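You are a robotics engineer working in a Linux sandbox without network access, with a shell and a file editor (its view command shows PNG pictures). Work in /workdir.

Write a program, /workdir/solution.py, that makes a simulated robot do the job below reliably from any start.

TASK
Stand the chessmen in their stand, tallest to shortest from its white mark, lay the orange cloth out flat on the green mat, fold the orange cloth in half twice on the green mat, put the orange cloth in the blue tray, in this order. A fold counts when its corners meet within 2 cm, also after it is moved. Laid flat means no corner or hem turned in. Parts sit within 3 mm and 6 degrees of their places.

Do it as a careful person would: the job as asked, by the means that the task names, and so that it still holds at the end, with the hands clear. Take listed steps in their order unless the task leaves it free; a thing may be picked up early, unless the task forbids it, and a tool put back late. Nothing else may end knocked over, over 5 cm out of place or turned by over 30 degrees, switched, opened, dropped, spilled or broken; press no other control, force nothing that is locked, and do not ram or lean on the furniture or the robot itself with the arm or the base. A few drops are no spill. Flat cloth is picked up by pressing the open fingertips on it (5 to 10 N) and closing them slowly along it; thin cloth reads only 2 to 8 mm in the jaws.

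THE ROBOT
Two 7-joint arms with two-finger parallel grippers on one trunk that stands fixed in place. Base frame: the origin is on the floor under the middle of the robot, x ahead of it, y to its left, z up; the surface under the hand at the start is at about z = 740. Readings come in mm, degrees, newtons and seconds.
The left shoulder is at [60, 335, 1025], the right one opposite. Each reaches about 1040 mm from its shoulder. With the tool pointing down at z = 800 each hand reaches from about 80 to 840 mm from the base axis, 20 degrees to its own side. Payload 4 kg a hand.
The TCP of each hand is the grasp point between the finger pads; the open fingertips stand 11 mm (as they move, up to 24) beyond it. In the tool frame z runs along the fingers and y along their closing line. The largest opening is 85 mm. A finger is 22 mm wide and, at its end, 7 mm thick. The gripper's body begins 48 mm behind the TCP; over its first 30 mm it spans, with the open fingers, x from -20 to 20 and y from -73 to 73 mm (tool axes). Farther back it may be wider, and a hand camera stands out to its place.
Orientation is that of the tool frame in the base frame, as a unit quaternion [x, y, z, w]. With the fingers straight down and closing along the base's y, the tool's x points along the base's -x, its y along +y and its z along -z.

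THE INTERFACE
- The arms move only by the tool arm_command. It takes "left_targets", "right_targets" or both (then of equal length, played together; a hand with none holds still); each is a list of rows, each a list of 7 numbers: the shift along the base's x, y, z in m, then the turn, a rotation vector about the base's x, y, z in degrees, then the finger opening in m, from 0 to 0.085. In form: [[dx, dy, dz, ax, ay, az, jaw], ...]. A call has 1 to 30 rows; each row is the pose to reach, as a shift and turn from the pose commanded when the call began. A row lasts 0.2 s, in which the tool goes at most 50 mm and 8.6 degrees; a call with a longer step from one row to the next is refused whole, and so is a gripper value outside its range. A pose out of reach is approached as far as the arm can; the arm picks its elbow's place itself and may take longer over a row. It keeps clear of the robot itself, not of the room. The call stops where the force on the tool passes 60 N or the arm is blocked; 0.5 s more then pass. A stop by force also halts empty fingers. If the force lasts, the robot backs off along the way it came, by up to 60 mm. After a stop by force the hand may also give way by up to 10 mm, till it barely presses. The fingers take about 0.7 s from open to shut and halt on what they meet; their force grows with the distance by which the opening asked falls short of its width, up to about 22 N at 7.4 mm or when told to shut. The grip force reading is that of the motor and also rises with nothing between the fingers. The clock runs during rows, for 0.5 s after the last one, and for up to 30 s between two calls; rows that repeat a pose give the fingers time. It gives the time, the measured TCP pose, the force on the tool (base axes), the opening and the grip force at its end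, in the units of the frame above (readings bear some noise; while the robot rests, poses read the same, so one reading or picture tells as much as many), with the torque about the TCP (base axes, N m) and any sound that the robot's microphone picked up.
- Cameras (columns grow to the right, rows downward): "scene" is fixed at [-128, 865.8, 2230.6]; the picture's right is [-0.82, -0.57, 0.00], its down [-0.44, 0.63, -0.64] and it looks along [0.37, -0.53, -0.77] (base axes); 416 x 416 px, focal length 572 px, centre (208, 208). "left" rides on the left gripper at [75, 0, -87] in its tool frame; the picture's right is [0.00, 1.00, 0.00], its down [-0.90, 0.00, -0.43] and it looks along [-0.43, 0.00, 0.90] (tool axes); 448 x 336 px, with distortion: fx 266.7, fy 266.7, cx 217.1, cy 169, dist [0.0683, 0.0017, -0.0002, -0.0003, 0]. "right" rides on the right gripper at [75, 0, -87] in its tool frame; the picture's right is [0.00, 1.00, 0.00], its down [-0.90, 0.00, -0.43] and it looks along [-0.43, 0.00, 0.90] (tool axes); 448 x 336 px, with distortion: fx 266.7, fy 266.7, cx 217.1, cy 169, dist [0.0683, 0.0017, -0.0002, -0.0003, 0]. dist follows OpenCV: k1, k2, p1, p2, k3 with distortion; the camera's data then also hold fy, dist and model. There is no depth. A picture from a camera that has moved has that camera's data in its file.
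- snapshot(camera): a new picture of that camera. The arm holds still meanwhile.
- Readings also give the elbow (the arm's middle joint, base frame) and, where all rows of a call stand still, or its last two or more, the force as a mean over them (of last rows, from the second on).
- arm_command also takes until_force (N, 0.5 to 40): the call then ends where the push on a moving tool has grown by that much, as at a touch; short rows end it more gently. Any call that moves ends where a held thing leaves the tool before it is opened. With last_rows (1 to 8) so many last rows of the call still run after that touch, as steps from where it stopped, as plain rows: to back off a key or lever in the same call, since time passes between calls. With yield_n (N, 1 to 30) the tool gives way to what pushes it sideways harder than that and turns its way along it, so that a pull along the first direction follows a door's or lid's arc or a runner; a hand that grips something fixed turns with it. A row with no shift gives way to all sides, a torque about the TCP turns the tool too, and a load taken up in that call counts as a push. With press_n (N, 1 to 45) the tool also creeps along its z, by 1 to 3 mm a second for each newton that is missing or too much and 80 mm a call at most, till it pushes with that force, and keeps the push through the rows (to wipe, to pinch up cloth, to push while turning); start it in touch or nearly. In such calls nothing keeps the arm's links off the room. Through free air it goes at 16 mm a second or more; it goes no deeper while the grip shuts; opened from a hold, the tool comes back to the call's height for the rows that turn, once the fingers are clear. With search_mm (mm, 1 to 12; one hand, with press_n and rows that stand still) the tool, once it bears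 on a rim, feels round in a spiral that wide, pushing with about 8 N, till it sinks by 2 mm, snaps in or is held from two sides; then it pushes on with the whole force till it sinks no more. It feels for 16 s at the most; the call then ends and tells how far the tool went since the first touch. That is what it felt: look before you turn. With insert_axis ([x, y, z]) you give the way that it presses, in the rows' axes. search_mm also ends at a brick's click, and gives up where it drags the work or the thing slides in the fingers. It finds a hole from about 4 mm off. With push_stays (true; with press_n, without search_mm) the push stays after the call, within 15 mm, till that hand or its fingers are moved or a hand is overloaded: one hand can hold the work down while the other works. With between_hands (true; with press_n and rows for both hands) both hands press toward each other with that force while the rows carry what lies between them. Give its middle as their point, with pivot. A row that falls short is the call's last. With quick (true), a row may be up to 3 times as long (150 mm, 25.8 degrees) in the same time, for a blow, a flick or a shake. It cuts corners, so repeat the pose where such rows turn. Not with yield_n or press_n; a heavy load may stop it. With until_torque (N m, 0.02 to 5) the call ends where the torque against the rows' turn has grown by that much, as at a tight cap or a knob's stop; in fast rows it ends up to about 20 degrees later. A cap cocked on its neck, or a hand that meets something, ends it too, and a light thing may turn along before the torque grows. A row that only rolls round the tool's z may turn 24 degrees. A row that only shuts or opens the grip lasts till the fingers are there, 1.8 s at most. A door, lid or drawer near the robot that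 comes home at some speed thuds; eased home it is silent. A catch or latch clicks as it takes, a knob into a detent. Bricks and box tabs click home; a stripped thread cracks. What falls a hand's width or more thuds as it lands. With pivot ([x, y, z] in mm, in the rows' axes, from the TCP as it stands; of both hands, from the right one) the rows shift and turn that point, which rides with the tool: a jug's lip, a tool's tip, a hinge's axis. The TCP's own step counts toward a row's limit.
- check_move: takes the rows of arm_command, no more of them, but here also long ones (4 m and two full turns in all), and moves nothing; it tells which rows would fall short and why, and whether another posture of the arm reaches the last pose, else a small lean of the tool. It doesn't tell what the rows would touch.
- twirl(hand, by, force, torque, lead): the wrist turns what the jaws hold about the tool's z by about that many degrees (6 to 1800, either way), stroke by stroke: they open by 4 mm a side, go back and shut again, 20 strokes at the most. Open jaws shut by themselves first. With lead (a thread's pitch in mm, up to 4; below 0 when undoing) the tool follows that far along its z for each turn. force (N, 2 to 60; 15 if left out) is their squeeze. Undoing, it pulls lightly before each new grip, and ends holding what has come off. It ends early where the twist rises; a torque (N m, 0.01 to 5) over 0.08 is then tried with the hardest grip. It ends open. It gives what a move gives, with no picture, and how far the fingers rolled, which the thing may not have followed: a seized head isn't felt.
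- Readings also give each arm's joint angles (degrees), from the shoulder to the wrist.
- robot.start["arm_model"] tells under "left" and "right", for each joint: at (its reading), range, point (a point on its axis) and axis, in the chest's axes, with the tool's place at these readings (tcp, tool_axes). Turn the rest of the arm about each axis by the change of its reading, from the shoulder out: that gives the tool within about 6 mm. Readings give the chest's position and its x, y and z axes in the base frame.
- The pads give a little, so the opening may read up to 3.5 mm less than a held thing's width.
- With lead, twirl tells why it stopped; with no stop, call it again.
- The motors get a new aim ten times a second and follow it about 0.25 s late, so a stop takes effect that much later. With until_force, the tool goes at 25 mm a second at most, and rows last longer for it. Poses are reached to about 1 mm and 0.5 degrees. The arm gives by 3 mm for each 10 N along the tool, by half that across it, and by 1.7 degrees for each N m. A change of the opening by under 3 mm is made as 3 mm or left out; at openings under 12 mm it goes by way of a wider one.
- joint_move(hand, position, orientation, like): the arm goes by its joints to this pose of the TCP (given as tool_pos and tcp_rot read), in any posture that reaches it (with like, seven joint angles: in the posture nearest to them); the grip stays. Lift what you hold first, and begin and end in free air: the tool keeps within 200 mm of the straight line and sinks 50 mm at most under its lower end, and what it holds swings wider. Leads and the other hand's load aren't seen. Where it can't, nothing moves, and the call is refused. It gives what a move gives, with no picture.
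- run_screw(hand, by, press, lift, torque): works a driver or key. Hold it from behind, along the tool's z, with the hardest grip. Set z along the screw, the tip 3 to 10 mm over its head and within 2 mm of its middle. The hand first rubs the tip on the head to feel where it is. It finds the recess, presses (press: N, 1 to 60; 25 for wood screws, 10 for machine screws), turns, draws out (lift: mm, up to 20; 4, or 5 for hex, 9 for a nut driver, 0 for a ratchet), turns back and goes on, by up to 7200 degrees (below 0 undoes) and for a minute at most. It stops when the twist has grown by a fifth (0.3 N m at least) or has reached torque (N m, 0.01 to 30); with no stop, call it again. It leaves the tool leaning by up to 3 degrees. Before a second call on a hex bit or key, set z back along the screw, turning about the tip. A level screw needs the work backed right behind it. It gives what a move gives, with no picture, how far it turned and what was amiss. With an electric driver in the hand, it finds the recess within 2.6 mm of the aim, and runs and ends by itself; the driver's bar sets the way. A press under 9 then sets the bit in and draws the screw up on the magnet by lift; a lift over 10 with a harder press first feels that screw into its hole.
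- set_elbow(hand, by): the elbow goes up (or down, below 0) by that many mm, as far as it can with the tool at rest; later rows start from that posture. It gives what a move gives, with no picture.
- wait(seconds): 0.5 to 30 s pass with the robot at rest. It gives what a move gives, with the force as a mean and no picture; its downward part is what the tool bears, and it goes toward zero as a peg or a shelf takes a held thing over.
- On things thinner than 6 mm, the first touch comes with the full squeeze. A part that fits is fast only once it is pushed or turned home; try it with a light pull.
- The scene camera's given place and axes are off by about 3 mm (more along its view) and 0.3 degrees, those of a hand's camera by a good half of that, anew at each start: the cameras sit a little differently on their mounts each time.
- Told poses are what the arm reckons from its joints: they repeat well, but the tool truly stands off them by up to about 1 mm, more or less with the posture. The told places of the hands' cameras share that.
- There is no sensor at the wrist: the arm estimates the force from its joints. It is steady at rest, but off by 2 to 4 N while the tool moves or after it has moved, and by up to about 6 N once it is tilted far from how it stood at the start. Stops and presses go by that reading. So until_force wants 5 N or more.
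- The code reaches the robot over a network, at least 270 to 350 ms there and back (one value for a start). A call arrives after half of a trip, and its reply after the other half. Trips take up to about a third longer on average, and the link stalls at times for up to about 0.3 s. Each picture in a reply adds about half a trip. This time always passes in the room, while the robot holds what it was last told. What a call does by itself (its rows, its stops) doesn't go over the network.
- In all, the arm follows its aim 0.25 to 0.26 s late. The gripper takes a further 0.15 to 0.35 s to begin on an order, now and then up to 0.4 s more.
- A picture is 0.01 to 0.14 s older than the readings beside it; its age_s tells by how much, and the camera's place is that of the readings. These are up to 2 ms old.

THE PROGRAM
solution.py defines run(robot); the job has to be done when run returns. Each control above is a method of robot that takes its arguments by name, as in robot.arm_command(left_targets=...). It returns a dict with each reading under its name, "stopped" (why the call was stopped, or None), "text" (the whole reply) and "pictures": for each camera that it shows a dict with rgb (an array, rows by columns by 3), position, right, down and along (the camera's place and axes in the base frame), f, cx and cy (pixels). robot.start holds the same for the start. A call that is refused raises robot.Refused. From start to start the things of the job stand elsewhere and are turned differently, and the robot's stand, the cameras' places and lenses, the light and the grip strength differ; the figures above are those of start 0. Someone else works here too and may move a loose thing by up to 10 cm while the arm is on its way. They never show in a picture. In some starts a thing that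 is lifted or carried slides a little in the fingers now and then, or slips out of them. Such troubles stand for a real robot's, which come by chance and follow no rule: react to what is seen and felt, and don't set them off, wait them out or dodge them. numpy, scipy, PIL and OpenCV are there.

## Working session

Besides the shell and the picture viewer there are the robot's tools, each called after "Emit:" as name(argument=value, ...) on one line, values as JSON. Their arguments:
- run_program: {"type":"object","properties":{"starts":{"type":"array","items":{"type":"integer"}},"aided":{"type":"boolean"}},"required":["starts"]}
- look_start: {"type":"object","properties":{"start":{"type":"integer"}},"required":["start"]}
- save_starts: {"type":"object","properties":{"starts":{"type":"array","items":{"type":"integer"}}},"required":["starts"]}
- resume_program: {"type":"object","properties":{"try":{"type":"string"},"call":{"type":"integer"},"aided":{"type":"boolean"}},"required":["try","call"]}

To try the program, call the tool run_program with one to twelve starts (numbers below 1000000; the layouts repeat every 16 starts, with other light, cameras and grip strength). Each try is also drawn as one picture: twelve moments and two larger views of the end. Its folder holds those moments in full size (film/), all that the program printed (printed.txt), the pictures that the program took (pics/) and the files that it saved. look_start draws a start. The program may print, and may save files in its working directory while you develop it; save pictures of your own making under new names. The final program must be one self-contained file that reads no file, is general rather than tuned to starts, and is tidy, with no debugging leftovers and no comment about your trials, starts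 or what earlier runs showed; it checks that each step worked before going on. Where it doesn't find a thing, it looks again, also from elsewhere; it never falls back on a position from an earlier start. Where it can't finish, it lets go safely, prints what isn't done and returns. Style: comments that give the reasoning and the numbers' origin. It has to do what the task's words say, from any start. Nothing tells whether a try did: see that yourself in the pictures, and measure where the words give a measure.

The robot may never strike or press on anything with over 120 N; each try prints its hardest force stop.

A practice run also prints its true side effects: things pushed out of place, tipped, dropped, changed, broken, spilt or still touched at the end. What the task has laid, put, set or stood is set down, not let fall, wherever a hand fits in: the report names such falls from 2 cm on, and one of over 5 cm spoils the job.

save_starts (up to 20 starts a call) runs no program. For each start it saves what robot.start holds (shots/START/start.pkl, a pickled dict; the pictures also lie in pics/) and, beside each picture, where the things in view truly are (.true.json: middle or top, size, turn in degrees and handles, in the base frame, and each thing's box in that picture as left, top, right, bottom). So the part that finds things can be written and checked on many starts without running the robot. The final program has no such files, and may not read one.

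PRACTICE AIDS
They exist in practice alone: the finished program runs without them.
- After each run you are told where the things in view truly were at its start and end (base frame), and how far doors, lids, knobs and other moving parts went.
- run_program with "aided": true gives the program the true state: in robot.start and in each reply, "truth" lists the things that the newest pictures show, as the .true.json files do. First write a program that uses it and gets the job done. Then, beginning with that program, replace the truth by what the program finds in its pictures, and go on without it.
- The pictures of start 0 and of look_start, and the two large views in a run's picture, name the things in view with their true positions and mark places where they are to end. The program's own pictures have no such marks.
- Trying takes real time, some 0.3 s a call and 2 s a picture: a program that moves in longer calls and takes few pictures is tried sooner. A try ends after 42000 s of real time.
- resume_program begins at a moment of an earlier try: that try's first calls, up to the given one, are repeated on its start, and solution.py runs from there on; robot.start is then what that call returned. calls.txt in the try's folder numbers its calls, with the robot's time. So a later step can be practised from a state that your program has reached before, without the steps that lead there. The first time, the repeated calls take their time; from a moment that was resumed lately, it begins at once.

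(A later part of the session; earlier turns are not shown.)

```bash
cd /workdir && cat dev/parts/80_spread.py && cat dev/parts/dbg2.py && cat dev/parts/e2.py
```

```text
# ---- Step 2: laying the cloth out

class Spreading:
    """Opens the cloth in three lays, each of which bares what the next one holds. Drawn by a corner, it lies as a
    kite. Hung from that corner and a point beside the kite's tail, it lies doubled askew, so that a whole hem sticks
    out. Hung from that hem, it is a plain curtain."""
    INSET = 32.0                            # from a corner's tip to where both fingers just stand on the cloth
    ASKEW = {turn: abs(turn) / 15.0 for turn in (0, 15, -15, 30, -30, 45, -45)}     # from square across a corner
    EITHER_WAY = {**ASKEW, **{turn + 180: cost + 0.5 for turn, cost in ASKEW.items()}}

    def __init__(self, work):
        self.work, self.at = work, work.at

    def plan_corner(self, corner):
        return self.work.plan_touch("right", corner.inside(self.INSET), corner.inward, self.work.PINCH_JAW,
                                    self.EITHER_WAY)

    def choose_corner(self, cloth):
        """The surest corner in reach, else a point of the rim that sticks out."""
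        holds, points = cloth.corners()[:6], cloth.points
        for angle in range(0, 360, 30):
            reach = (points - points.mean(axis=0)) @ toward(angle)
            tip = points[reach > reach.max() - 3.0].mean(axis=0)
            inward = heading(points[np.linalg.norm(points - tip, axis=1) < 70.0].mean(axis=0) - tip)
            holds.append(Corner(tip, [toward(inward - 45.0), toward(inward + 45.0)], 0.15 + reach.max() / 1000, False))
        return max(holds, key=lambda hold: hold.score - self.plan_corner(hold)[1] / 15.0)

    def part_layers(self, corner):
        """A pinch takes all the corners that lie on each other. So the top one is first drawn off the others."""
        shift = -corner.inward * 55.0
        if not self.work.is_free(corner.tip + shift):
            return corner
        self.work.slide({"right": (corner.inside(28.0), shift)})
        return Corner(corner.tip + shift, corner.hems, corner.score, True)

    def take(self, corner):
        """Pinches a corner with the right hand, where a close look finds it."""
        work = self.work
        for _ in range(2):
            pose, cost = self.plan_corner(corner)
            if cost > 12.0:
                raise LookAgain("there is no room at the corner")
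            work.hover({"right": pose})
            close = ClothMap([self.at.look("right")], corner.tip - 90.0, corner.tip + 90.0)
            MAP(work, close, "close")
            if not close.read(close.cloth, corner.inside(self.INSET) + [(0, 0), (6, 6), (-6, -6)]).any():
                raise LookAgain("the cloth isn't where it was")
            alike = [other for other in close.corners() if other.score > SURE
                     and norm(other.tip - corner.tip) < 35.0 and other.inward @ corner.inward > 0.7]
            alike.sort(key=lambda other: norm(other.tip - corner.tip))
            moved, corner = (norm(alike[0].tip - corner.tip), alike[0]) if alike else (0.0, corner)
            if moved < 15.0:
                break
        pose, _ = self.plan_corner(corner)
        work.hover({"right": pose})
        work.pinch({"right": pose})
        return corner

    def kite(self, corner):
        """Lifts the cloth by that corner and draws it along the mat's diagonal. Gives the outline of the kite,
        which the right hand still holds."""
        work, mat = self.work, self.at.mat
        corner = self.take(corner)
        now = self.at.pose("right")
        yaw = -225.0 if toward(now.yaw) @ corner.inward > 0 else -45.0       # either way the cloth trails straight
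        start, end = mat.out([(-130.0, 130.0), (165.0, -165.0)])
        # 400 mm is the cloth's diagonal, less what the fingers hold.
        rise = [work.carrying("right", now.tips[:2], height, now.yaw) for height in (100.0, 200.0, 300.0, 400.0)]
        work.carry({"right": rise + [work.carrying("right", start, 400.0, yaw)]}, rest=3)
        work.carry({"right": [work.carrying("right", start + (end - start) * part, 360.0 - 325.0 * part, yaw)
                              for part in (0.0, 0.33, 0.66, 1.0)]}, step=30.0)
        LOG("kite")
        return Outline(work.scan("left", mat.middle - (175.0, 205.0), mat.middle + (130.0, 205.0)))

    def open_up(self, cloth, layered):
        """The first two lays. A short kite wasn't held by a corner, but its tail is one: it gets a second go."""
        self.at.go_home("left")
        corner = self.choose_corner(cloth)
        kite = self.kite(self.part_layers(corner) if layered else corner)
        held = self.at.pose("right").tips[:2]
        if kite.corners and np.linalg.norm(kite.points - held, axis=1).max() < 290.0:
            self.at.go_home("left")
            self.work.let_go(np.zeros(2))
            kite = self.kite(max(kite.corners, key=lambda corner: norm(corner.tip - held)))
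        self.double(kite)

    def double(self, kite):
        """Takes the kite's hem up to 135 mm from its tail too, and lays it so that the bared hem faces the robot."""
        work, mat, held = self.work, self.at.mat, self.at.pose("right").tips[:2]
        tail, plans = np.argmax(np.linalg.norm(kite.points - held, axis=1)), []
        # A hold on the near side leaves the smaller part on top, where it shows.
        for side, cost in ((1, 0.0), (-1, 1.5)):
            shown = kite.hem[(tail + side * np.arange(135)) % len(kite.hem)].sum()
            place = kite.points[(tail + side * max(shown, 100)) % len(kite.hem)]
            way = unit(held - place)
            pose, awkward = work.plan_touch("left", kite.foothold(place + way * self.INSET, 22.0), way, work.PINCH_JAW,
                                            self.ASKEW)
            plans.append((cost + awkward + (135 - shown) / 20.0, pose))
        cost, pose = min(plans, key=lambda plan: plan[0])
        LOG("double", [plan[0] for plan in plans])
        if cost > 20.0:
            raise LookAgain("there is no room beside the right hand")
        work.hover({"left": pose})
        work.pinch({"left": pose})
        # Turned by 25 degrees, the doubled cloth keeps off the tray and the stand. It hangs about 220 mm deep.
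        lane, curtain = Frame(mat.out((55.0, -25.0)), mat.turn + 25.0), Curtain(work, 8.0)
        curtain.hang(lane.out((-190.0, 0.0)), lane.turn + 90.0, 320.0)
        curtain.carry([(lane.out((x, 0.0)), height, lane.turn + 90.0) for x, height in
                       ((-240.0, 270.0), (-235.0, 245.0), (-165.0, 180.0), (-80.0, 100.0), (-20.0, 30.0), (0.0, 8.0))],
                      step=30.0, rest=1)
        work.let_go(toward(lane.turn), 30.0)

    def plan_hem(self, outline):
        """The best hem for both hands, or None: their poses and lean, the way to lay it (1 is away from the robot),
        and which of them are at a corner. Under 150 mm apart, the hands' cameras would meet."""
        work, best = self.work, (170.0, None)
        for first, last, merit in outline.stretches(150.0):
            for way, ends in ((1.0, (first, last)), (-1.0, (last, first))):
                line = outline.points[ends[0]] - outline.points[ends[1]]
                lean, turn = max(215.0 - norm(line), 0.0) / 3.5, abs(wrap(heading(line) - 90.0))
                if turn > 100.0:
                    continue
                poses, worth = {}, merit - turn / 6.0 + 8.0 * way
                for hand, end in zip(HANDS, ends):
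                    place, inward = outline.points[end], outline.inward[end]
                    poses[hand], cost = work.plan_hem_hold(hand, place, inward, -SIDE[hand] * line, lean,
                                                           poses.get("left") or self.at.home("right"))
                    worth -= 8.0 * cost
                LOG("   hem", outline.points[list(ends)], merit, worth)
                if worth > best[0]:
                    best = (worth, (poses, lean, way, outline.to_corner[list(ends)] < outline.HOLD + 10.0))
        return best[1]

    def lay(self, poses, lean, way, at_corner):
        """Lays the cloth with its other face up: then the pinched hem ends on top and springs open, not underneath."""
        work, mat = self.work, self.at.mat
        work.hover(poses)
        work.pinch(poses)
        curtain, full = Curtain(work, lean), CLOTH_SIDE - 2 * Outline.HOLD
        # A little to the near right of the mat's middle, the folds have more room beside the leaflet and the stand.
        lane = Frame(mat.out((-7.0, -7.0)), mat.turn + 90.0 - 90.0 * way)
        aside = (full - curtain.span) / 2 * (int(at_corner[0]) - int(at_corner[1]))
        curtain.hang(lane.out((-180.0, aside * way)), mat.turn + 90.0, min(curtain.span + 60.0, full + 3.0))
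        LOG("lay", way > 0, curtain.span, at_corner)
        # 250 to 270 mm hang below the fingers. The lower hem brushes the mat first, which turns it back, not under.
        curtain.carry([(lane.out((x, aside * way)), height, mat.turn + 90.0) for x, height in
                       ((-180.0, 280.0), (-100.0, 215.0), (-6.0, 135.0), (78.0, 35.0), (100.0, 6.0))], step=30.0, rest=1)
        work.let_go(toward(lane.turn))

    def is_flat(self, outline, slack=0.0):
        """Every side has its full length and shows its stripe all along, and the mat shows all around."""
        return (len(outline.corners) == 4 and (~outline.hem).sum() <= 3 * slack and outline.cloth.openness > 0.955 - slack / 400
                and outline.sides.min() > CLOTH_SIDE - 7.0 - slack and self.at.past_mat(outline.points).max() < -8.0)

    def smooth(self, outline):
        """Corners that were pinched stay curled up: presses them down, drawing them outward a little."""
        for pair in (outline.corners[1:3], outline.corners[::3]):
            self.work.slide({hand: (corner.inside(24.0), -corner.inward * 5.0) for hand, corner in zip(HANDS, pair)})

    def run(self):
        """Gives the flat cloth's outline."""
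        cloth, smoothed, poor_lays = None, False, 0
        for turn in range(20):
            try:
                cloth = cloth or self.work.find_cloth(turn)
                outline = Outline(cloth)
                LOG("OUTLINE", cloth.openness, outline.corners and outline.sides, (~outline.hem).sum())
                if smoothed and self.is_flat(outline):
                    return outline
                # Hem lays that leave the cloth half shut have held two layers.
                poor_lays *= cloth.openness < 0.6
                smoothed = not smoothed and self.is_flat(outline, 10.0)
                hem = not smoothed and poor_lays < 2 and self.plan_hem(outline)
                if smoothed:
                    self.smooth(outline)
                elif hem:
                    poor_lays += 1
                    self.lay(*hem)
                else:
                    layered, poor_lays = poor_lays >= 2, 0
                    self.open_up(cloth, layered)
                cloth = self.work.scan_mat()
            except LookAgain as why:
                LOG("LOOK AGAIN", why)
                self.work.put_down()
                cloth = None
        raise GiveUp("the cloth doesn't lie flat on the mat")

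import re,pickle
np.set_printoptions(precision=1,suppress=True,linewidth=250)
LOGF=open('log.txt','w')
def fmt(v):
    if isinstance(v,(float,np.floating)): return '%.2f'%v
    if isinstance(v,(list,tuple)): return '['+' '.join(fmt(x) for x in v)+']'
    return re.sub(r'\s+',' ',str(v)).replace('[ ','[')
def LOG(*a): print(*[fmt(x) for x in a],file=LOGF,flush=True)
def NOTES(r):
    for l in r['text'].split('\n'):
        if not l.startswith(('left_','right_','chest','clock','taken')) and 'joints allow' not in l and 'as much as was asked' not in l: LOG('    >',l[:200])
def TRUE(a,tag,name,*v):
    r=a.read; h='left'
    t=[(np.array(x['centre']),x['tilt'] if 'brass' in x['name'] else x['yaw']) for x in r.get('truth',[]) if ('brass' in x['name'] and name in x['name']) or 'stand' in x['name']]
    LOG(tag,name,'t%.0f'%r['clock'],np.array(r[h+'_tool_pos']),'w%s'%r[h+'_width'],*v,'|',t)
    NOTES(r)
def TCLOTH(a):
    t=[x for x in a.read.get('truth',[]) if 'cloth' in x['name']]
    return t[0] if t else None
def STATE(w,tag,*hands):
    r=w.at.read; c=TCLOTH(w.at)
    LOG('  ',tag,'t%.0f'%r['clock'],*[x for h in hands for x in (h[0],np.array(r[h+'_tool_pos']).round().astype(int),'y%.0f l%.0f'%(w.at.pose(h).yaw,norm(w.at.pose(h).lean)),'F',np.array(r[h+'_wrist_force']),'w%s'%r[h+'_width'])])
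    NOTES(r)
NMAP=[0]
def MAP(w,m,tag,pictures=None):
    c=TCLOTH(w.at); cs=m.corners(); NMAP[0]+=1
    a=np.ascontiguousarray(m.rgb.copy())
    px=lambda p:tuple(int(round(v)) for v in (np.array(p[:2])-m.grid.low)[::-1])
    for k in cs:
        if k.score>0.3:
            for h in k.hems: cv2.line(a,px(k.tip),px(k.tip+h*22),(0,255,0) if k.free else (0,255,255),1)
            cv2.putText(a,'%.2f'%k.score,px(k.tip+[-4,4]),0,0.45,(255,255,255),1)
    T=np.array(c['own_corners']) if c else None
    for t in (T if c else []): cv2.circle(a,px(t),4,(255,0,255),1)
    cv2.putText(a,'%d %s t%.0f o%.2f'%(NMAP[0],tag,w.at.read['clock'],m.openness),(3,a.shape[0]-6),0,0.5,(255,255,0),1)
    cv2.imwrite('map_%03d_%s.jpg'%(NMAP[0],tag),np.clip(a,0,255).astype(np.uint8)[...,::-1],[1,90])
    if pictures: pickle.dump(dict(pics=[dict(p.__dict__,rgb=np.float16(p.rgb),soft=None,brass=None,free=np.uint8(p.free)) for p in pictures],low=m.grid.low,shape=m.cloth.shape,truth=c,mat=w.at.mat.middle),open('map_%03d_%s.pkl'%(NMAP[0],tag),'wb'))
    LOG('MAP',NMAP[0],tag,'t%.0f'%w.at.read['clock'],'open',m.openness,[(k.tip.round().astype(int),k.score,'F' if k.free else '', ('e%.0f'%np.linalg.norm(T[:,:2]-k.tip,axis=1).min()) if c else '') for k in cs[:5]],'|',c and (T.round().astype(int),c['top_z'],c['lies_open']))
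def TC(a):
    c=TCLOTH(a)
    if not c: return None
    T=np.array(c['own_corners']); D=np.linalg.norm(T[:,None,:2]-T[None,:,:2],axis=-1)
    return (T.round().astype(int),'top',c['top_z'],'max',D.max(),'pairs',np.sort(D,1)[:,1].max())
def setup(robot):
    at=Station(robot); at.gains={h:np.array([1.15,1.2,1.25]) for h in HANDS}
    at.go_home('right')
    p=at.pose('left'); at.move('left',in_reach('left',Pose((430,0,1040),0)))
    shot=at.shoot('left'); mat=[t for t in at.read['truth'] if 'green mat' in t['name']][0]['top'][:2]
    at.gains={h:white_balance([shot]) for h in HANDS}
    at.mat=Frame(mat,0.0); at.leaflet=Frame((mat[0]+178,mat[1]+300),0.0)
    w=ClothWork(at,leaflet_points(at.leaflet)); w.tray=Frame((mat[0]-60,mat[1]-340),0.0); return at,w
def SIDES(l):
    LOG('LAYERS',l.frame.middle,l.frame.turn,l.half*2,[(w,e,np.array(l.side(w,e))) for w in((-1,0),(0,1),(0,-1),(1,0)) for e in ((w[1],w[0]),(-w[1],-w[0]))])
def run(robot):
    at=Station(robot)
    at.get_bearings()
    w=ClothWork(at,leaflet_points(at.leaflet))
    class Stop(Exception): pass
    old=w.scan
    def scan(*a):
        m=old(*a)
        if at.read['clock']>400: raise Stop
        return m
    w.scan=scan
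    s=Spreading(w)
    try: s.run(); print('flat',at.read['clock'])
    except Stop: print('time')
```

```bash
cd /workdir && cat dev/parts/10_motion.py dev/parts/40_station.py dev/parts/25_room.py
```

```text
import math

import cv2
import numpy as np
from scipy import ndimage, optimize
from scipy.spatial.transform import Rotation

HANDS = ("left", "right")
SIDE = {"left": 1, "right": -1}             # sign of y on a hand's own side
OTHER = {"left": "right", "right": "left"}

# ---- The robot, from its description (mm, degrees, newtons)
SHOULDER = {"left": np.array([60.0, 335.0, 1025.0]), "right": np.array([60.0, -335.0, 1025.0])}
UPPER_ARM, FOREARM, WRIST_TO_TCP = 420.0, 315.0, 310.0      # lengths in the arm model
REACH = 726.0                               # shoulder to wrist, a little short of the straight arm
CAMERA_AT = np.array([75.0, 0.0, -87.0])    # a hand's camera in its tool frame
CAMERA_AXES = np.array([[0.0, 1.0, 0.0], [-0.903, 0.0, -0.43], [-0.43, 0.0, 0.903]]).T    # its right, down, along
DOWN = np.diag([-1.0, 1.0, -1.0])           # fingers down, camera toward the robot: yaw 0
OPEN = 85.0
TABLE = 740.0
WORK_AREA = ((200.0, -640.0), (960.0, 620.0))               # what the hands reach of the table


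class GiveUp(Exception):
    """A step can't be finished; the text says what isn't done."""


def unit(v):
    v = np.asarray(v, float)
    return v / max(np.linalg.norm(v), 1e-9)


def norm(v):
    return float(np.linalg.norm(v))


def heading(v):
    return math.degrees(math.atan2(v[1], v[0]))


def toward(degrees):
    return np.array([math.cos(math.radians(degrees)), math.sin(math.radians(degrees))])


def across(v):
    """v turned a quarter to the left."""
    return np.array([-v[1], v[0]])


def wrap(degrees, period=360.0):
    return (degrees + period / 2) % period - period / 2


def tip_length(jaw):
    """How far the fingertips stand beyond the TCP: they swing on an arc from 11 mm (open) to 24."""
    return 24.0 - 60.0 + math.sqrt(60.0 ** 2 - (jaw / 2 - 5.0) ** 2)


class Pose:
    """A hand's place, yaw (not wrapped), lean (the way the wrist leans, in degrees) and opening."""

    def __init__(self, p, yaw, lean=(0.0, 0.0), jaw=OPEN):
        self.p, self.yaw = np.array(p, float), float(yaw)
        self.lean, self.jaw = np.array(lean, float), float(jaw)

    def but(self, p=None, yaw=None, lean=None, jaw=None, by=(0.0, 0.0, 0.0)):
        return Pose((self.p if p is None else np.array(p, float)) + by, self.yaw if yaw is None else yaw,
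                    self.lean if lean is None else lean, self.jaw if jaw is None else jaw)

    @property
    def axes(self):
        tip = Rotation.from_rotvec([-self.lean[1], self.lean[0], 0.0], degrees=True)
        return (tip * Rotation.from_euler("z", self.yaw, degrees=True)).as_matrix() @ DOWN

    @property
    def wrist(self):
        return self.p - self.axes[:, 2] * WRIST_TO_TCP

    @property
    def tips(self):
        """The point between the fingertips, at the height of their lowest edge (a finger is 22 mm wide)."""
        axes = self.axes
        drop = 11.0 * abs(axes[2, 0]) + self.jaw / 2 * abs(axes[2, 1])
        return self.p + axes[:, 2] * tip_length(self.jaw) - [0.0, 0.0, drop]

    def with_tips(self, xy, z):
        return self.but(by=np.array([xy[0], xy[1], z]) - self.tips)


def yaw_range(hand, xy):
    """The last joint is at its end when the camera points back along the forearm: keep 12 degrees off that.
    The elbow stands outward, which turns the forearm inward by 10 degrees or more."""
    forearm = heading(np.asarray(xy[:2]) - SHOULDER[hand][:2]) - 10.0 * SIDE[hand]
    return (forearm + 12.0, forearm + 320.0) if hand == "left" else (forearm - 320.0, forearm - 12.0)


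def yaw_for(hand, xy, camera_way):
    """The yaw within the last joint's range that puts the camera most nearly that way from the fingers."""
    low, high = yaw_range(hand, xy)
    middle = (low + high) / 2
    return float(np.clip(middle + wrap(heading(camera_way) - 180.0 - middle), low, high))


def yaws_closing_along(hand, xy, line):
    """The one or two yaws within the last joint's range at which the fingers close along that line."""
    low, high = yaw_range(hand, xy)
    first = low + (heading(line) - 90.0 - low) % 180.0
    return [yaw for yaw in (first, first + 180.0) if yaw <= high]


def strain(hand, pose):
    """Above 0 where a pose is out of reach (mm), or bends the wrist too far back (5 to the degree)."""
    arm = pose.wrist - SHOULDER[hand]
    length = norm(arm)
    cosine = (length ** 2 + FOREARM ** 2 - UPPER_ARM ** 2) / (2 * length * FOREARM)
    # The forearm lies below the line to the wrist by up to that angle; by half of it with the elbow outward.
    rise = math.asin(arm[2] / length) - 0.5 * math.acos(np.clip(cosine, -1.0, 1.0))
    forearm = np.append(unit(arm[:2]) * math.cos(rise), math.sin(rise))
    bend = math.degrees(math.acos(np.clip(forearm @ pose.axes[:, 2], -1.0, 1.0)))
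    return max(length - REACH, 5.0 * (bend - 110.0))


def in_reach(hand, pose, level_jaws=False, most=60):
    """The pose, leaned toward the shoulder as far as the reach needs; the fingertips keep their place.
    With level_jaws it leans only about the closing line, so that both fingers still touch a top."""
    way = unit((SHOULDER[hand] - pose.p)[:2])
    if level_jaws:
        side = toward(pose.yaw)
        way = side if side @ way > 0 else -side
    tips, tried = pose.tips, []
    for angle in range(0, most + 1):
        leaned = pose.but(lean=pose.lean + way * angle).with_tips(tips[:2], tips[2])
        if strain(hand, leaned) <= 0:
            return leaned
        tried.append(leaned)
    return min(tried, key=lambda leaned: strain(hand, leaned))


class Arms:
    """Moves the hands along waypoints and keeps the newest readings."""

    def __init__(self, robot):
        self.robot = robot
        self.read = dict(robot.start)
        self.jaw = {hand: OPEN if self.width(hand) > 80 else self.width(hand) for hand in HANDS}

    def note(self, reply):
        self.read.update(reply)
        return reply["stopped"]

    def width(self, hand):
        return self.read[hand + "_width"]

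    def force(self, hand):
        return np.array(self.read[hand + "_wrist_force"])

    def pose(self, hand):
        axes = Rotation.from_quat(self.read[hand + "_tcp_rot"]).as_matrix()
        up = -axes[:, 2]
        lean = unit(up[:2]) * math.degrees(math.acos(np.clip(up[2], -1.0, 1.0)))
        level = Pose((0, 0, 0), 0.0, lean).axes.T @ axes
        yaw = -heading(level[:2, 0])
        # The last joint reads 180 where the camera points back along the forearm: that unwraps the yaw.
        forearm = heading(np.array(self.read[hand + "_tool_pos"]) - self.read[hand + "_elbow"])
        rough = forearm + SIDE[hand] * (180.0 - self.read[hand + "_joint angles"][6])
        return Pose(self.read[hand + "_tool_pos"], rough + wrap(yaw - rough), lean, self.jaw[hand])

    def follow(self, ways, step=45.0, rest=0, **options):
        """Plays {hand: [waypoints]} together, in rows of at most step mm and 8 degrees.
        Gives why it was stopped, or None."""
        poses = {hand: [self.pose(hand)] for hand in ways}
        for goals in zip(*ways.values()):
            pairs = [(poses[hand][-1], goal) for hand, goal in zip(ways, goals)]
            count = max(math.ceil(max(norm(b.p - a.p) / step, 1e-6,
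                                      math.hypot(b.yaw - a.yaw, norm(b.lean - a.lean)) / 7.5)) for a, b in pairs)
            for hand, (a, b) in zip(ways, pairs):
                poses[hand] += [Pose(a.p + (b.p - a.p) * f, a.yaw + (b.yaw - a.yaw) * f,
                                     a.lean + (b.lean - a.lean) * f, b.jaw) for f in np.arange(1, count + 1) / count]
        poses = {hand: way[1:] + way[-1:] * rest for hand, way in poses.items()}
        # 22 rows turn by less than half a turn, so that a row's rotation vector is never ambiguous.
        for first in range(0, len(next(iter(poses.values()))), 22):
            rows = {}
            for hand, way in poses.items():
                now = self.pose(hand)
                rows[hand + "_targets"] = [
                    [*((pose.p - now.p) / 1000), *Rotation.from_matrix(pose.axes @ now.axes.T).as_rotvec(degrees=True),
                     pose.jaw / 1000] for pose in way[first:first + 22]]
                self.jaw[hand] = way[first:first + 22][-1].jaw
            stopped = self.note(self.robot.arm_command(**rows, **options))
            if stopped:
                return stopped
        return None

    def move(self, hand, *way, **options):
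        return self.follow({hand: list(way)}, **options)

    def shift(self, steps, **options):
        """Plain rows {hand: [(dx, dy, dz, opening)]} in mm from the commanded pose, which keeps a push up."""
        rows = {hand + "_targets": [[x / 1000, y / 1000, z / 1000, 0.0, 0.0, 0.0, jaw / 1000] for x, y, z, jaw in way]
                for hand, way in steps.items()}
        for hand, way in steps.items():
            self.jaw[hand] = way[-1][3]
        return self.note(self.robot.arm_command(**rows, **options))


# ---- The robot at its table

class LookAgain(Exception):
    """Things aren't as they were last seen."""


class Station(Arms):
    """The arms with their cameras, and what stays put around them: the mat and the leaflet."""
    POSTURE = [-30.0, 28.0, -55.0, 95.0, 25.0, 72.0, 115.0]        # elbow outward and up; both arms read alike
    VIEWS = {"left": ((370, 300, 15), (580, 300, 15), (520, 150, 90), (520, 380, 90)),         # x, y, yaw
             "right": ((620, -300, -10), (560, -40, 0), (370, -60, 0), (370, -280, -10))}

    def __init__(self, robot):
        super().__init__(robot)
        self.gains, self.mat, self.leaflet = {}, None, None

    def shoot(self, hand):
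        reply = self.robot.snapshot(camera=hand)
        self.read["truth"] = reply.get("truth", [])  # DEBUG
        return reply["pictures"][hand]

    def look(self, hand):
        return Picture(self.shoot(hand), self.width(hand), self.gains[hand])

    def survey(self, hand, turn=0, views=None):
        """Wide views from over the hand's side of the table; each further turn takes them from other places."""
        shift = toward(100.0 * turn) * min(turn, 2) * 25.0
        shots = []
        for x, y, yaw in views or self.VIEWS[hand]:
            xy = np.array([x, y]) + shift
            pose = Pose((*xy, 1060.0), np.clip(yaw, *yaw_range(hand, xy)), jaw=self.jaw[hand])
            self.move(hand, in_reach(hand, pose))
            shots.append(self.shoot(hand))
        if hand not in self.gains:
            self.gains[hand] = white_balance(shots)
        return [Picture(shot, self.width(hand), self.gains[hand]) for shot in shots]

    def get_bearings(self):
        self.go_home(*HANDS)
        for turn in range(3):
            pictures = self.survey("right", turn)
            self.go_home("right")
            pictures += self.survey("left", turn)
            self.mat, self.leaflet = find_flat(pictures, green, MAT_TOP, MAT_SIZE), find_leaflet(pictures)
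            LOG("mat", self.mat and (self.mat.middle, self.mat.turn), "leaflet", self.leaflet and (self.leaflet.middle, self.leaflet.turn))
            if self.mat is not None:
                return
        raise GiveUp("the green mat isn't in view")

    def past_mat(self, xy):
        """How far beyond the mat's edge that is; below 0 on the mat."""
        return np.abs(self.mat.within(xy)).max(axis=-1) - MAT_SIZE / 2

    def ground(self, xy):
        return np.where(self.past_mat(xy) < 0, MAT_TOP, TABLE)

    def on_leaflet(self, xy):
        """Whether a place lies behind the leaflet's foot, where its printed chessmen would seem to be."""
        if self.leaflet is None:
            return False
        ahead, along = self.leaflet.within(xy)
        return ahead > -6.0 and abs(along) < LEAFLET_WIDTH / 2 + ahead

    def home(self, hand):
        return Pose((380.0, 420.0 * SIDE[hand], 1040.0), 50.0 * SIDE[hand], jaw=self.jaw[hand])

    def go_home(self, *hands):
        """Up and out of the way, in the posture that the yaw ranges count on."""
        for hand in hands:
            now, home = self.pose(hand), self.home(hand)
            if norm(now.p - home.p) < 5.0 and abs(now.yaw - home.yaw) < 5.0:
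                continue
            if now.p[2] < 950:
                self.move(hand, in_reach(hand, now.but(p=(*now.p[:2], 960.0))))
            try:
                self.note(self.robot.joint_move(hand=hand, position=list(home.p), like=self.POSTURE,
                                                orientation=list(Rotation.from_matrix(home.axes).as_quat())))
            except self.robot.Refused as error:
                LOG("joint_move refused", error)
                self.move(hand, home)


# ---- What else is on the table

MAT_SIZE, MAT_TOP = 356.0, TABLE + 4.0
LEAFLET_WIDTH, LEAFLET_HEIGHT, LEAFLET_SLOPE = 420.0, 265.0, 70.0


def paper(rgb):
    r, g, b = np.moveaxis(rgb, -1, 0)
    return ramp((r - b) / (r + 12), 0.025, 0.055) * ramp(b, 100, 120)       # cream: warmer than the table


def find_flat(pictures, colour, z, size):
    """The frame of a square thing of that colour and size, its first axis within 45 degrees of x; or None."""
    grid = Grid(*WORK_AREA, 6.0)
    rough, match = find_rectangle(grid.mean(pictures, colour, z), grid, (size, size), np.arange(-45.0, 45.0, 3.0))
    if match < 0.45:
        return None
    ways = np.repeat([toward(angle) for angle in (0, 90, 180, 270)], 20, axis=0)
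    edges = ways * size / 2 + ways[:, ::-1] * np.tile(np.linspace(-0.42, 0.42, 20), 4)[:, None] * size
    sides = np.array([np.column_stack([edges + ways * gap, np.full(len(edges), z)]) for gap in (-3.0, 3.0)])
    shares = [colour(picture.soft) for picture in pictures]

    def contrast(values):
        read = [p.sample(Frame(values[:2], values[2]).out(sides), share, p.free) for p, share in zip(pictures, shares)]
        return sum(((share[0] - share[1]) * free.min(axis=0)).sum() for share, free in read)

    found, _ = climb(contrast, (*rough.middle, rough.turn), (4.0, 4.0, 1.6))
    return Frame(found[:2], found[2])


def largest(mask):
    labels, count = ndimage.label(mask)
    return labels == 1 + np.argmax(np.bincount(labels.ravel(), minlength=2)[1:])


def find_leaflet(pictures):
    """The middle of the leaflet's foot, with the first axis pointing away from the robot; or None.
    The foot is a line as long as the leaflet is wide, with paper behind it and none in front."""
    grid = Grid(*WORK_AREA, 4.0)
    sheet, best = grid.mean(pictures, paper, TABLE), (None, 0.15)
    offsets = np.moveaxis(np.mgrid[-56:57, -56:57], 0, -1) * grid.step
    for turn in range(-30, 31, 2):
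        ahead, along = np.moveaxis(Frame((0, 0), turn).within(offsets), -1, 0)
        behind, before = [(np.abs(ahead - middle) <= half) & (np.abs(along) < LEAFLET_WIDTH / 2)
                          for middle, half in ((10, 5), (-22, 25))]
        match = cv2.filter2D(sheet, -1, np.float32(behind / behind.sum() - before / before.sum()),
                             borderType=cv2.BORDER_CONSTANT)
        cell = np.unravel_index(np.argmax(match), match.shape)
        if match[cell] > best[1]:
            best = (Frame(grid.place(cell), turn), match[cell])
    return best[0]


def leaflet_points(leaflet):
    if leaflet is None:
        return np.zeros((0, 3))
    rise, along = np.meshgrid(np.arange(0.0, LEAFLET_HEIGHT + 1, 13.0), np.linspace(-0.52, 0.52, 30) * LEAFLET_WIDTH)
    return leaflet.out(np.stack([rise / math.tan(math.radians(LEAFLET_SLOPE)), along, TABLE + rise], -1).reshape(-1, 3))


def clearance(pose, points):
    """The least gap between the hand and those points; below 0 where it would meet them."""
    if not len(points):
        return math.inf
    x, y, z = ((points - pose.p) @ pose.axes).T
    back, half = tip_length(pose.jaw) - z, pose.jaw / 2
    # Half widths of the fingers, their links, the gripper's body and the wrist, going back from the fingertips.
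    steps = (0.0, 25.0, 45.0, 60.0, 100.0, 130.0)
    gripper = np.array([np.abs(x) - np.interp(back, steps, (11, 11, 20, 20, 38, 50)),
                        np.abs(y) - np.interp(back, steps, (half + 8, half + 14, half + 32, half + 45, 73, 50)), -back])
    camera = np.array([np.abs(x - 60.0) - 40.0, np.abs(y) - 35.0, np.abs(z + 100.0) - 30.0])
    return min(float((np.linalg.norm(np.maximum(box, 0.0), axis=0) + np.minimum(box.max(axis=0), 0.0)).min())
               for box in (gripper, camera))
```

```bash
cd /workdir && cat runs/039_start2/calls.txt | tail -60 | cut -c1-120; ls runs/039_start2/pics; cat dev/tile.py; cat dev/lib.py
```

```text
133 269.3 s arm_command
134 269.6 s snapshot
135 274.3 s arm_command
136 276.4 s arm_command
137 277.9 s arm_command
138 286.2 s arm_command
139 288.1 s arm_command
140 290.8 s arm_command
141 291.1 s snapshot
142 291.7 s snapshot
143 294.6 s arm_command
144 297.4 s arm_command
145 297.8 s snapshot
146 299.9 s arm_command
147 301.9 s arm_command
148 303.4 s arm_command
149 305.0 s arm_command
150 306.6 s arm_command
151 308.2 s arm_command
152 314.0 s joint_move
153 315.1 s arm_command
154 318.5 s arm_command
155 318.9 s snapshot
156 321.7 s arm_command
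157 322.0 s snapshot
158 323.5 s arm_command
159 327.5 s joint_move
160 332.8 s arm_command
161 335.6 s arm_command
162 337.7 s arm_command
163 339.2 s arm_command
164 341.5 s arm_command
165 345.8 s arm_command
166 346.1 s snapshot
167 348.3 s arm_command
168 348.7 s snapshot
169 350.7 s arm_command
170 351.7 s arm_command
171 360.3 s joint_move
172 362.4 s arm_command
173 364.5 s arm_command
174 366.0 s arm_command
175 367.4 s arm_command
176 368.8 s arm_command
177 370.9 s arm_command
178 371.4 s snapshot
179 374.9 s arm_command
180 375.3 s snapshot
181 378.8 s arm_command
182 380.9 s arm_command
183 382.3 s arm_command
184 384.6 s arm_command
185 385.0 s snapshot
186 390.2 s arm_command
187 390.6 s snapshot
188 393.3 s arm_command
189 393.7 s snapshot
190 395.9 s arm_command
191 397.6 s arm_command
192 398.0 s snapshot
158_left.json
158_left.png
160_left.json
160_left.png
162_left.json
162_left.png
164_left.json
164_left.png
166_left.json
166_left.png
175_left.json
175_left.png
176_right.json
176_right.png
179_left.json
179_left.png
190_left.json
190_left.png
192_left.json
192_left.png
203_left.json
203_left.png
205_left.json
205_left.png
216_right.json
216_right.png
218_right.json
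218_right.png
224_right.json
224_right.png
226_right.json
226_right.png
228_right.json
228_right.png
231_right.json
231_right.png
import sys,cv2,numpy as np,os
# tile.py out cols scale files...
out,cols,sc=sys.argv[1],int(sys.argv[2]),float(sys.argv[3])
ims=[]
for f in sys.argv[4:]:
    im=cv2.imread(f); im=cv2.resize(im,None,fx=sc,fy=sc,interpolation=cv2.INTER_CUBIC if sc>1 else cv2.INTER_AREA)
    cv2.putText(im,os.path.basename(f)[:-4],(4,16),0,0.5,(0,255,255),1); ims.append(im)
H=max(i.shape[0] for i in ims); W=max(i.shape[1] for i in ims)
rows=(len(ims)+cols-1)//cols
o=np.zeros((rows*H,cols*W,3),np.uint8)
for k,i in enumerate(ims): o[k//cols*H:k//cols*H+i.shape[0],k%cols*W:k%cols*W+i.shape[1]]=i
cv2.imwrite(out,o)
import json,glob,sys,os,pickle,re
import numpy as np, cv2
def build(*names):
    src=''.join(open(f).read() for f in sorted(glob.glob('/workdir/dev/parts/[0-9][0-9]_*.py')) if not names or os.path.basename(f)[:2] in names)
    g={'LOG':lambda *a:print(*a,end=' '),'TRUE':lambda *a:None}; exec(compile(src,'parts','exec'),g); return g
def shot(f):
    f=f.rsplit('.',1)[0] if f.endswith(('.png','.json')) else f
    d=json.load(open(f+'.json')); d['rgb']=cv2.imread(f+'.png')[:,:,::-1].copy(); return d
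def save(f,rgb): cv2.imwrite(f,np.clip(rgb,0,255).astype(np.uint8)[:,:,::-1] if rgb.ndim==3 else np.clip(rgb,0,255).astype(np.uint8))
def tile(ims,cols):
    ims=[np.dstack([i]*3) if i.ndim==2 else i for i in ims]
    H=max(i.shape[0] for i in ims); W=max(i.shape[1] for i in ims); rows=(len(ims)+cols-1)//cols
    o=np.zeros((rows*H,cols*W,3),np.float32)
    for k,i in enumerate(ims): o[k//cols*H:k//cols*H+i.shape[0],k%cols*W:k%cols*W+i.shape[1]]=i
    return o
np.set_printoptions(precision=1,suppress=True,linewidth=200)
def survey(run,G):
    out=pickle.load(open(glob.glob(f'/workdir/runs/{run}')[0]+'/survey.pkl','rb'))
    gains={h:G['white_balance']([o[2] for o in out if o[0]==h][:4]) for h in('left','right')}
    pics=[(o[0],G['Picture'](o[2],o[1],gains[o[0]])) for o in out]
    T={}
    for o in out:
        for t in o[3]: T[(t['name'],tuple(t.get('centre',t.get('top'))))]=t
    return pics,list(T.values()),gains
def up(im): return np.ascontiguousarray(im[::-1,::-1])
def draw(m,cs=None,truth=None,G=None):
    a=np.ascontiguousarray(m.rgb.copy()); b=np.dstack([m.stripe*255]*3).astype(np.float32); b[...,2]=np.maximum(b[...,2],m.cloth*90); b=np.ascontiguousarray(b)
    px=lambda p:tuple(int(round(v)) for v in (np.array(p[:2])-m.grid.low)[::-1])
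    for c in (m.corners() if cs is None else cs):
        col=(0,255,0) if c.free else (0,255,255)
        for h in c.hems: cv2.line(a,px(c.tip),px(c.tip+h*22),col,1)
        cv2.putText(a,'%.2f'%c.score,px(c.tip+[-4,4]),0,0.45,(255,255,255),1)
    for t in (truth if truth is not None else []):
        for im in(a,b): cv2.circle(im,px(t),4,(255,0,255),1)
    return a,b
def loadmap(f,G):
    d=pickle.load(open(f,'rb')); pics=[]
    for p in d['pics']:
        q=object.__new__(G['Picture']); q.__dict__.update(p); q.rgb=np.float32(q.rgb); q.free=np.float32(q.free); q.soft=cv2.GaussianBlur(q.rgb,(0,0),0.7); pics.append(q)
    return G['ClothMap'](pics,d['low'],d['low']+np.array(d['shape'])-0.01),d
def draw_outline(m,o,truth=None):
    a=np.ascontiguousarray(m.rgb.copy()*1.25)
    px=lambda p:tuple(int(round(v)) for v in (np.array(p[:2])-m.grid.low)[::-1])
    for p,n,h in zip(o.points,o.inward,o.hem):
        if not h: cv2.circle(a,px(p-n*3),1,(255,0,0),-1)
    for c in o.corners:
        for h in c.hems: cv2.line(a,px(c.tip-c.inward*4),px(c.tip-c.inward*4+h*22),(0,255,0) if c.free else (0,255,255),1)
    for t in (truth if truth is not None else []): cv2.circle(a,px(t),4,(255,0,255),1)
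    return a
```

```bash
cd /workdir && R=runs/039_start2 && python3 dev/tile.py dev/v.png 4 1.0 $R/pics/179_left.png $R/pics/192_left.png $R/pics/203_left.png $R/pics/205_left.png $R/pics/216_right.png $R/pics/218_right.png $R/pics/224_right.png $R/pics/231_right.png && python3 dev/tile.py dev/v2.png 3 1.5 $R/map_004_scan.jpg $R/map_005_scan.jpg $R/map_006_scan.jpg
```

```text
(no output)
```

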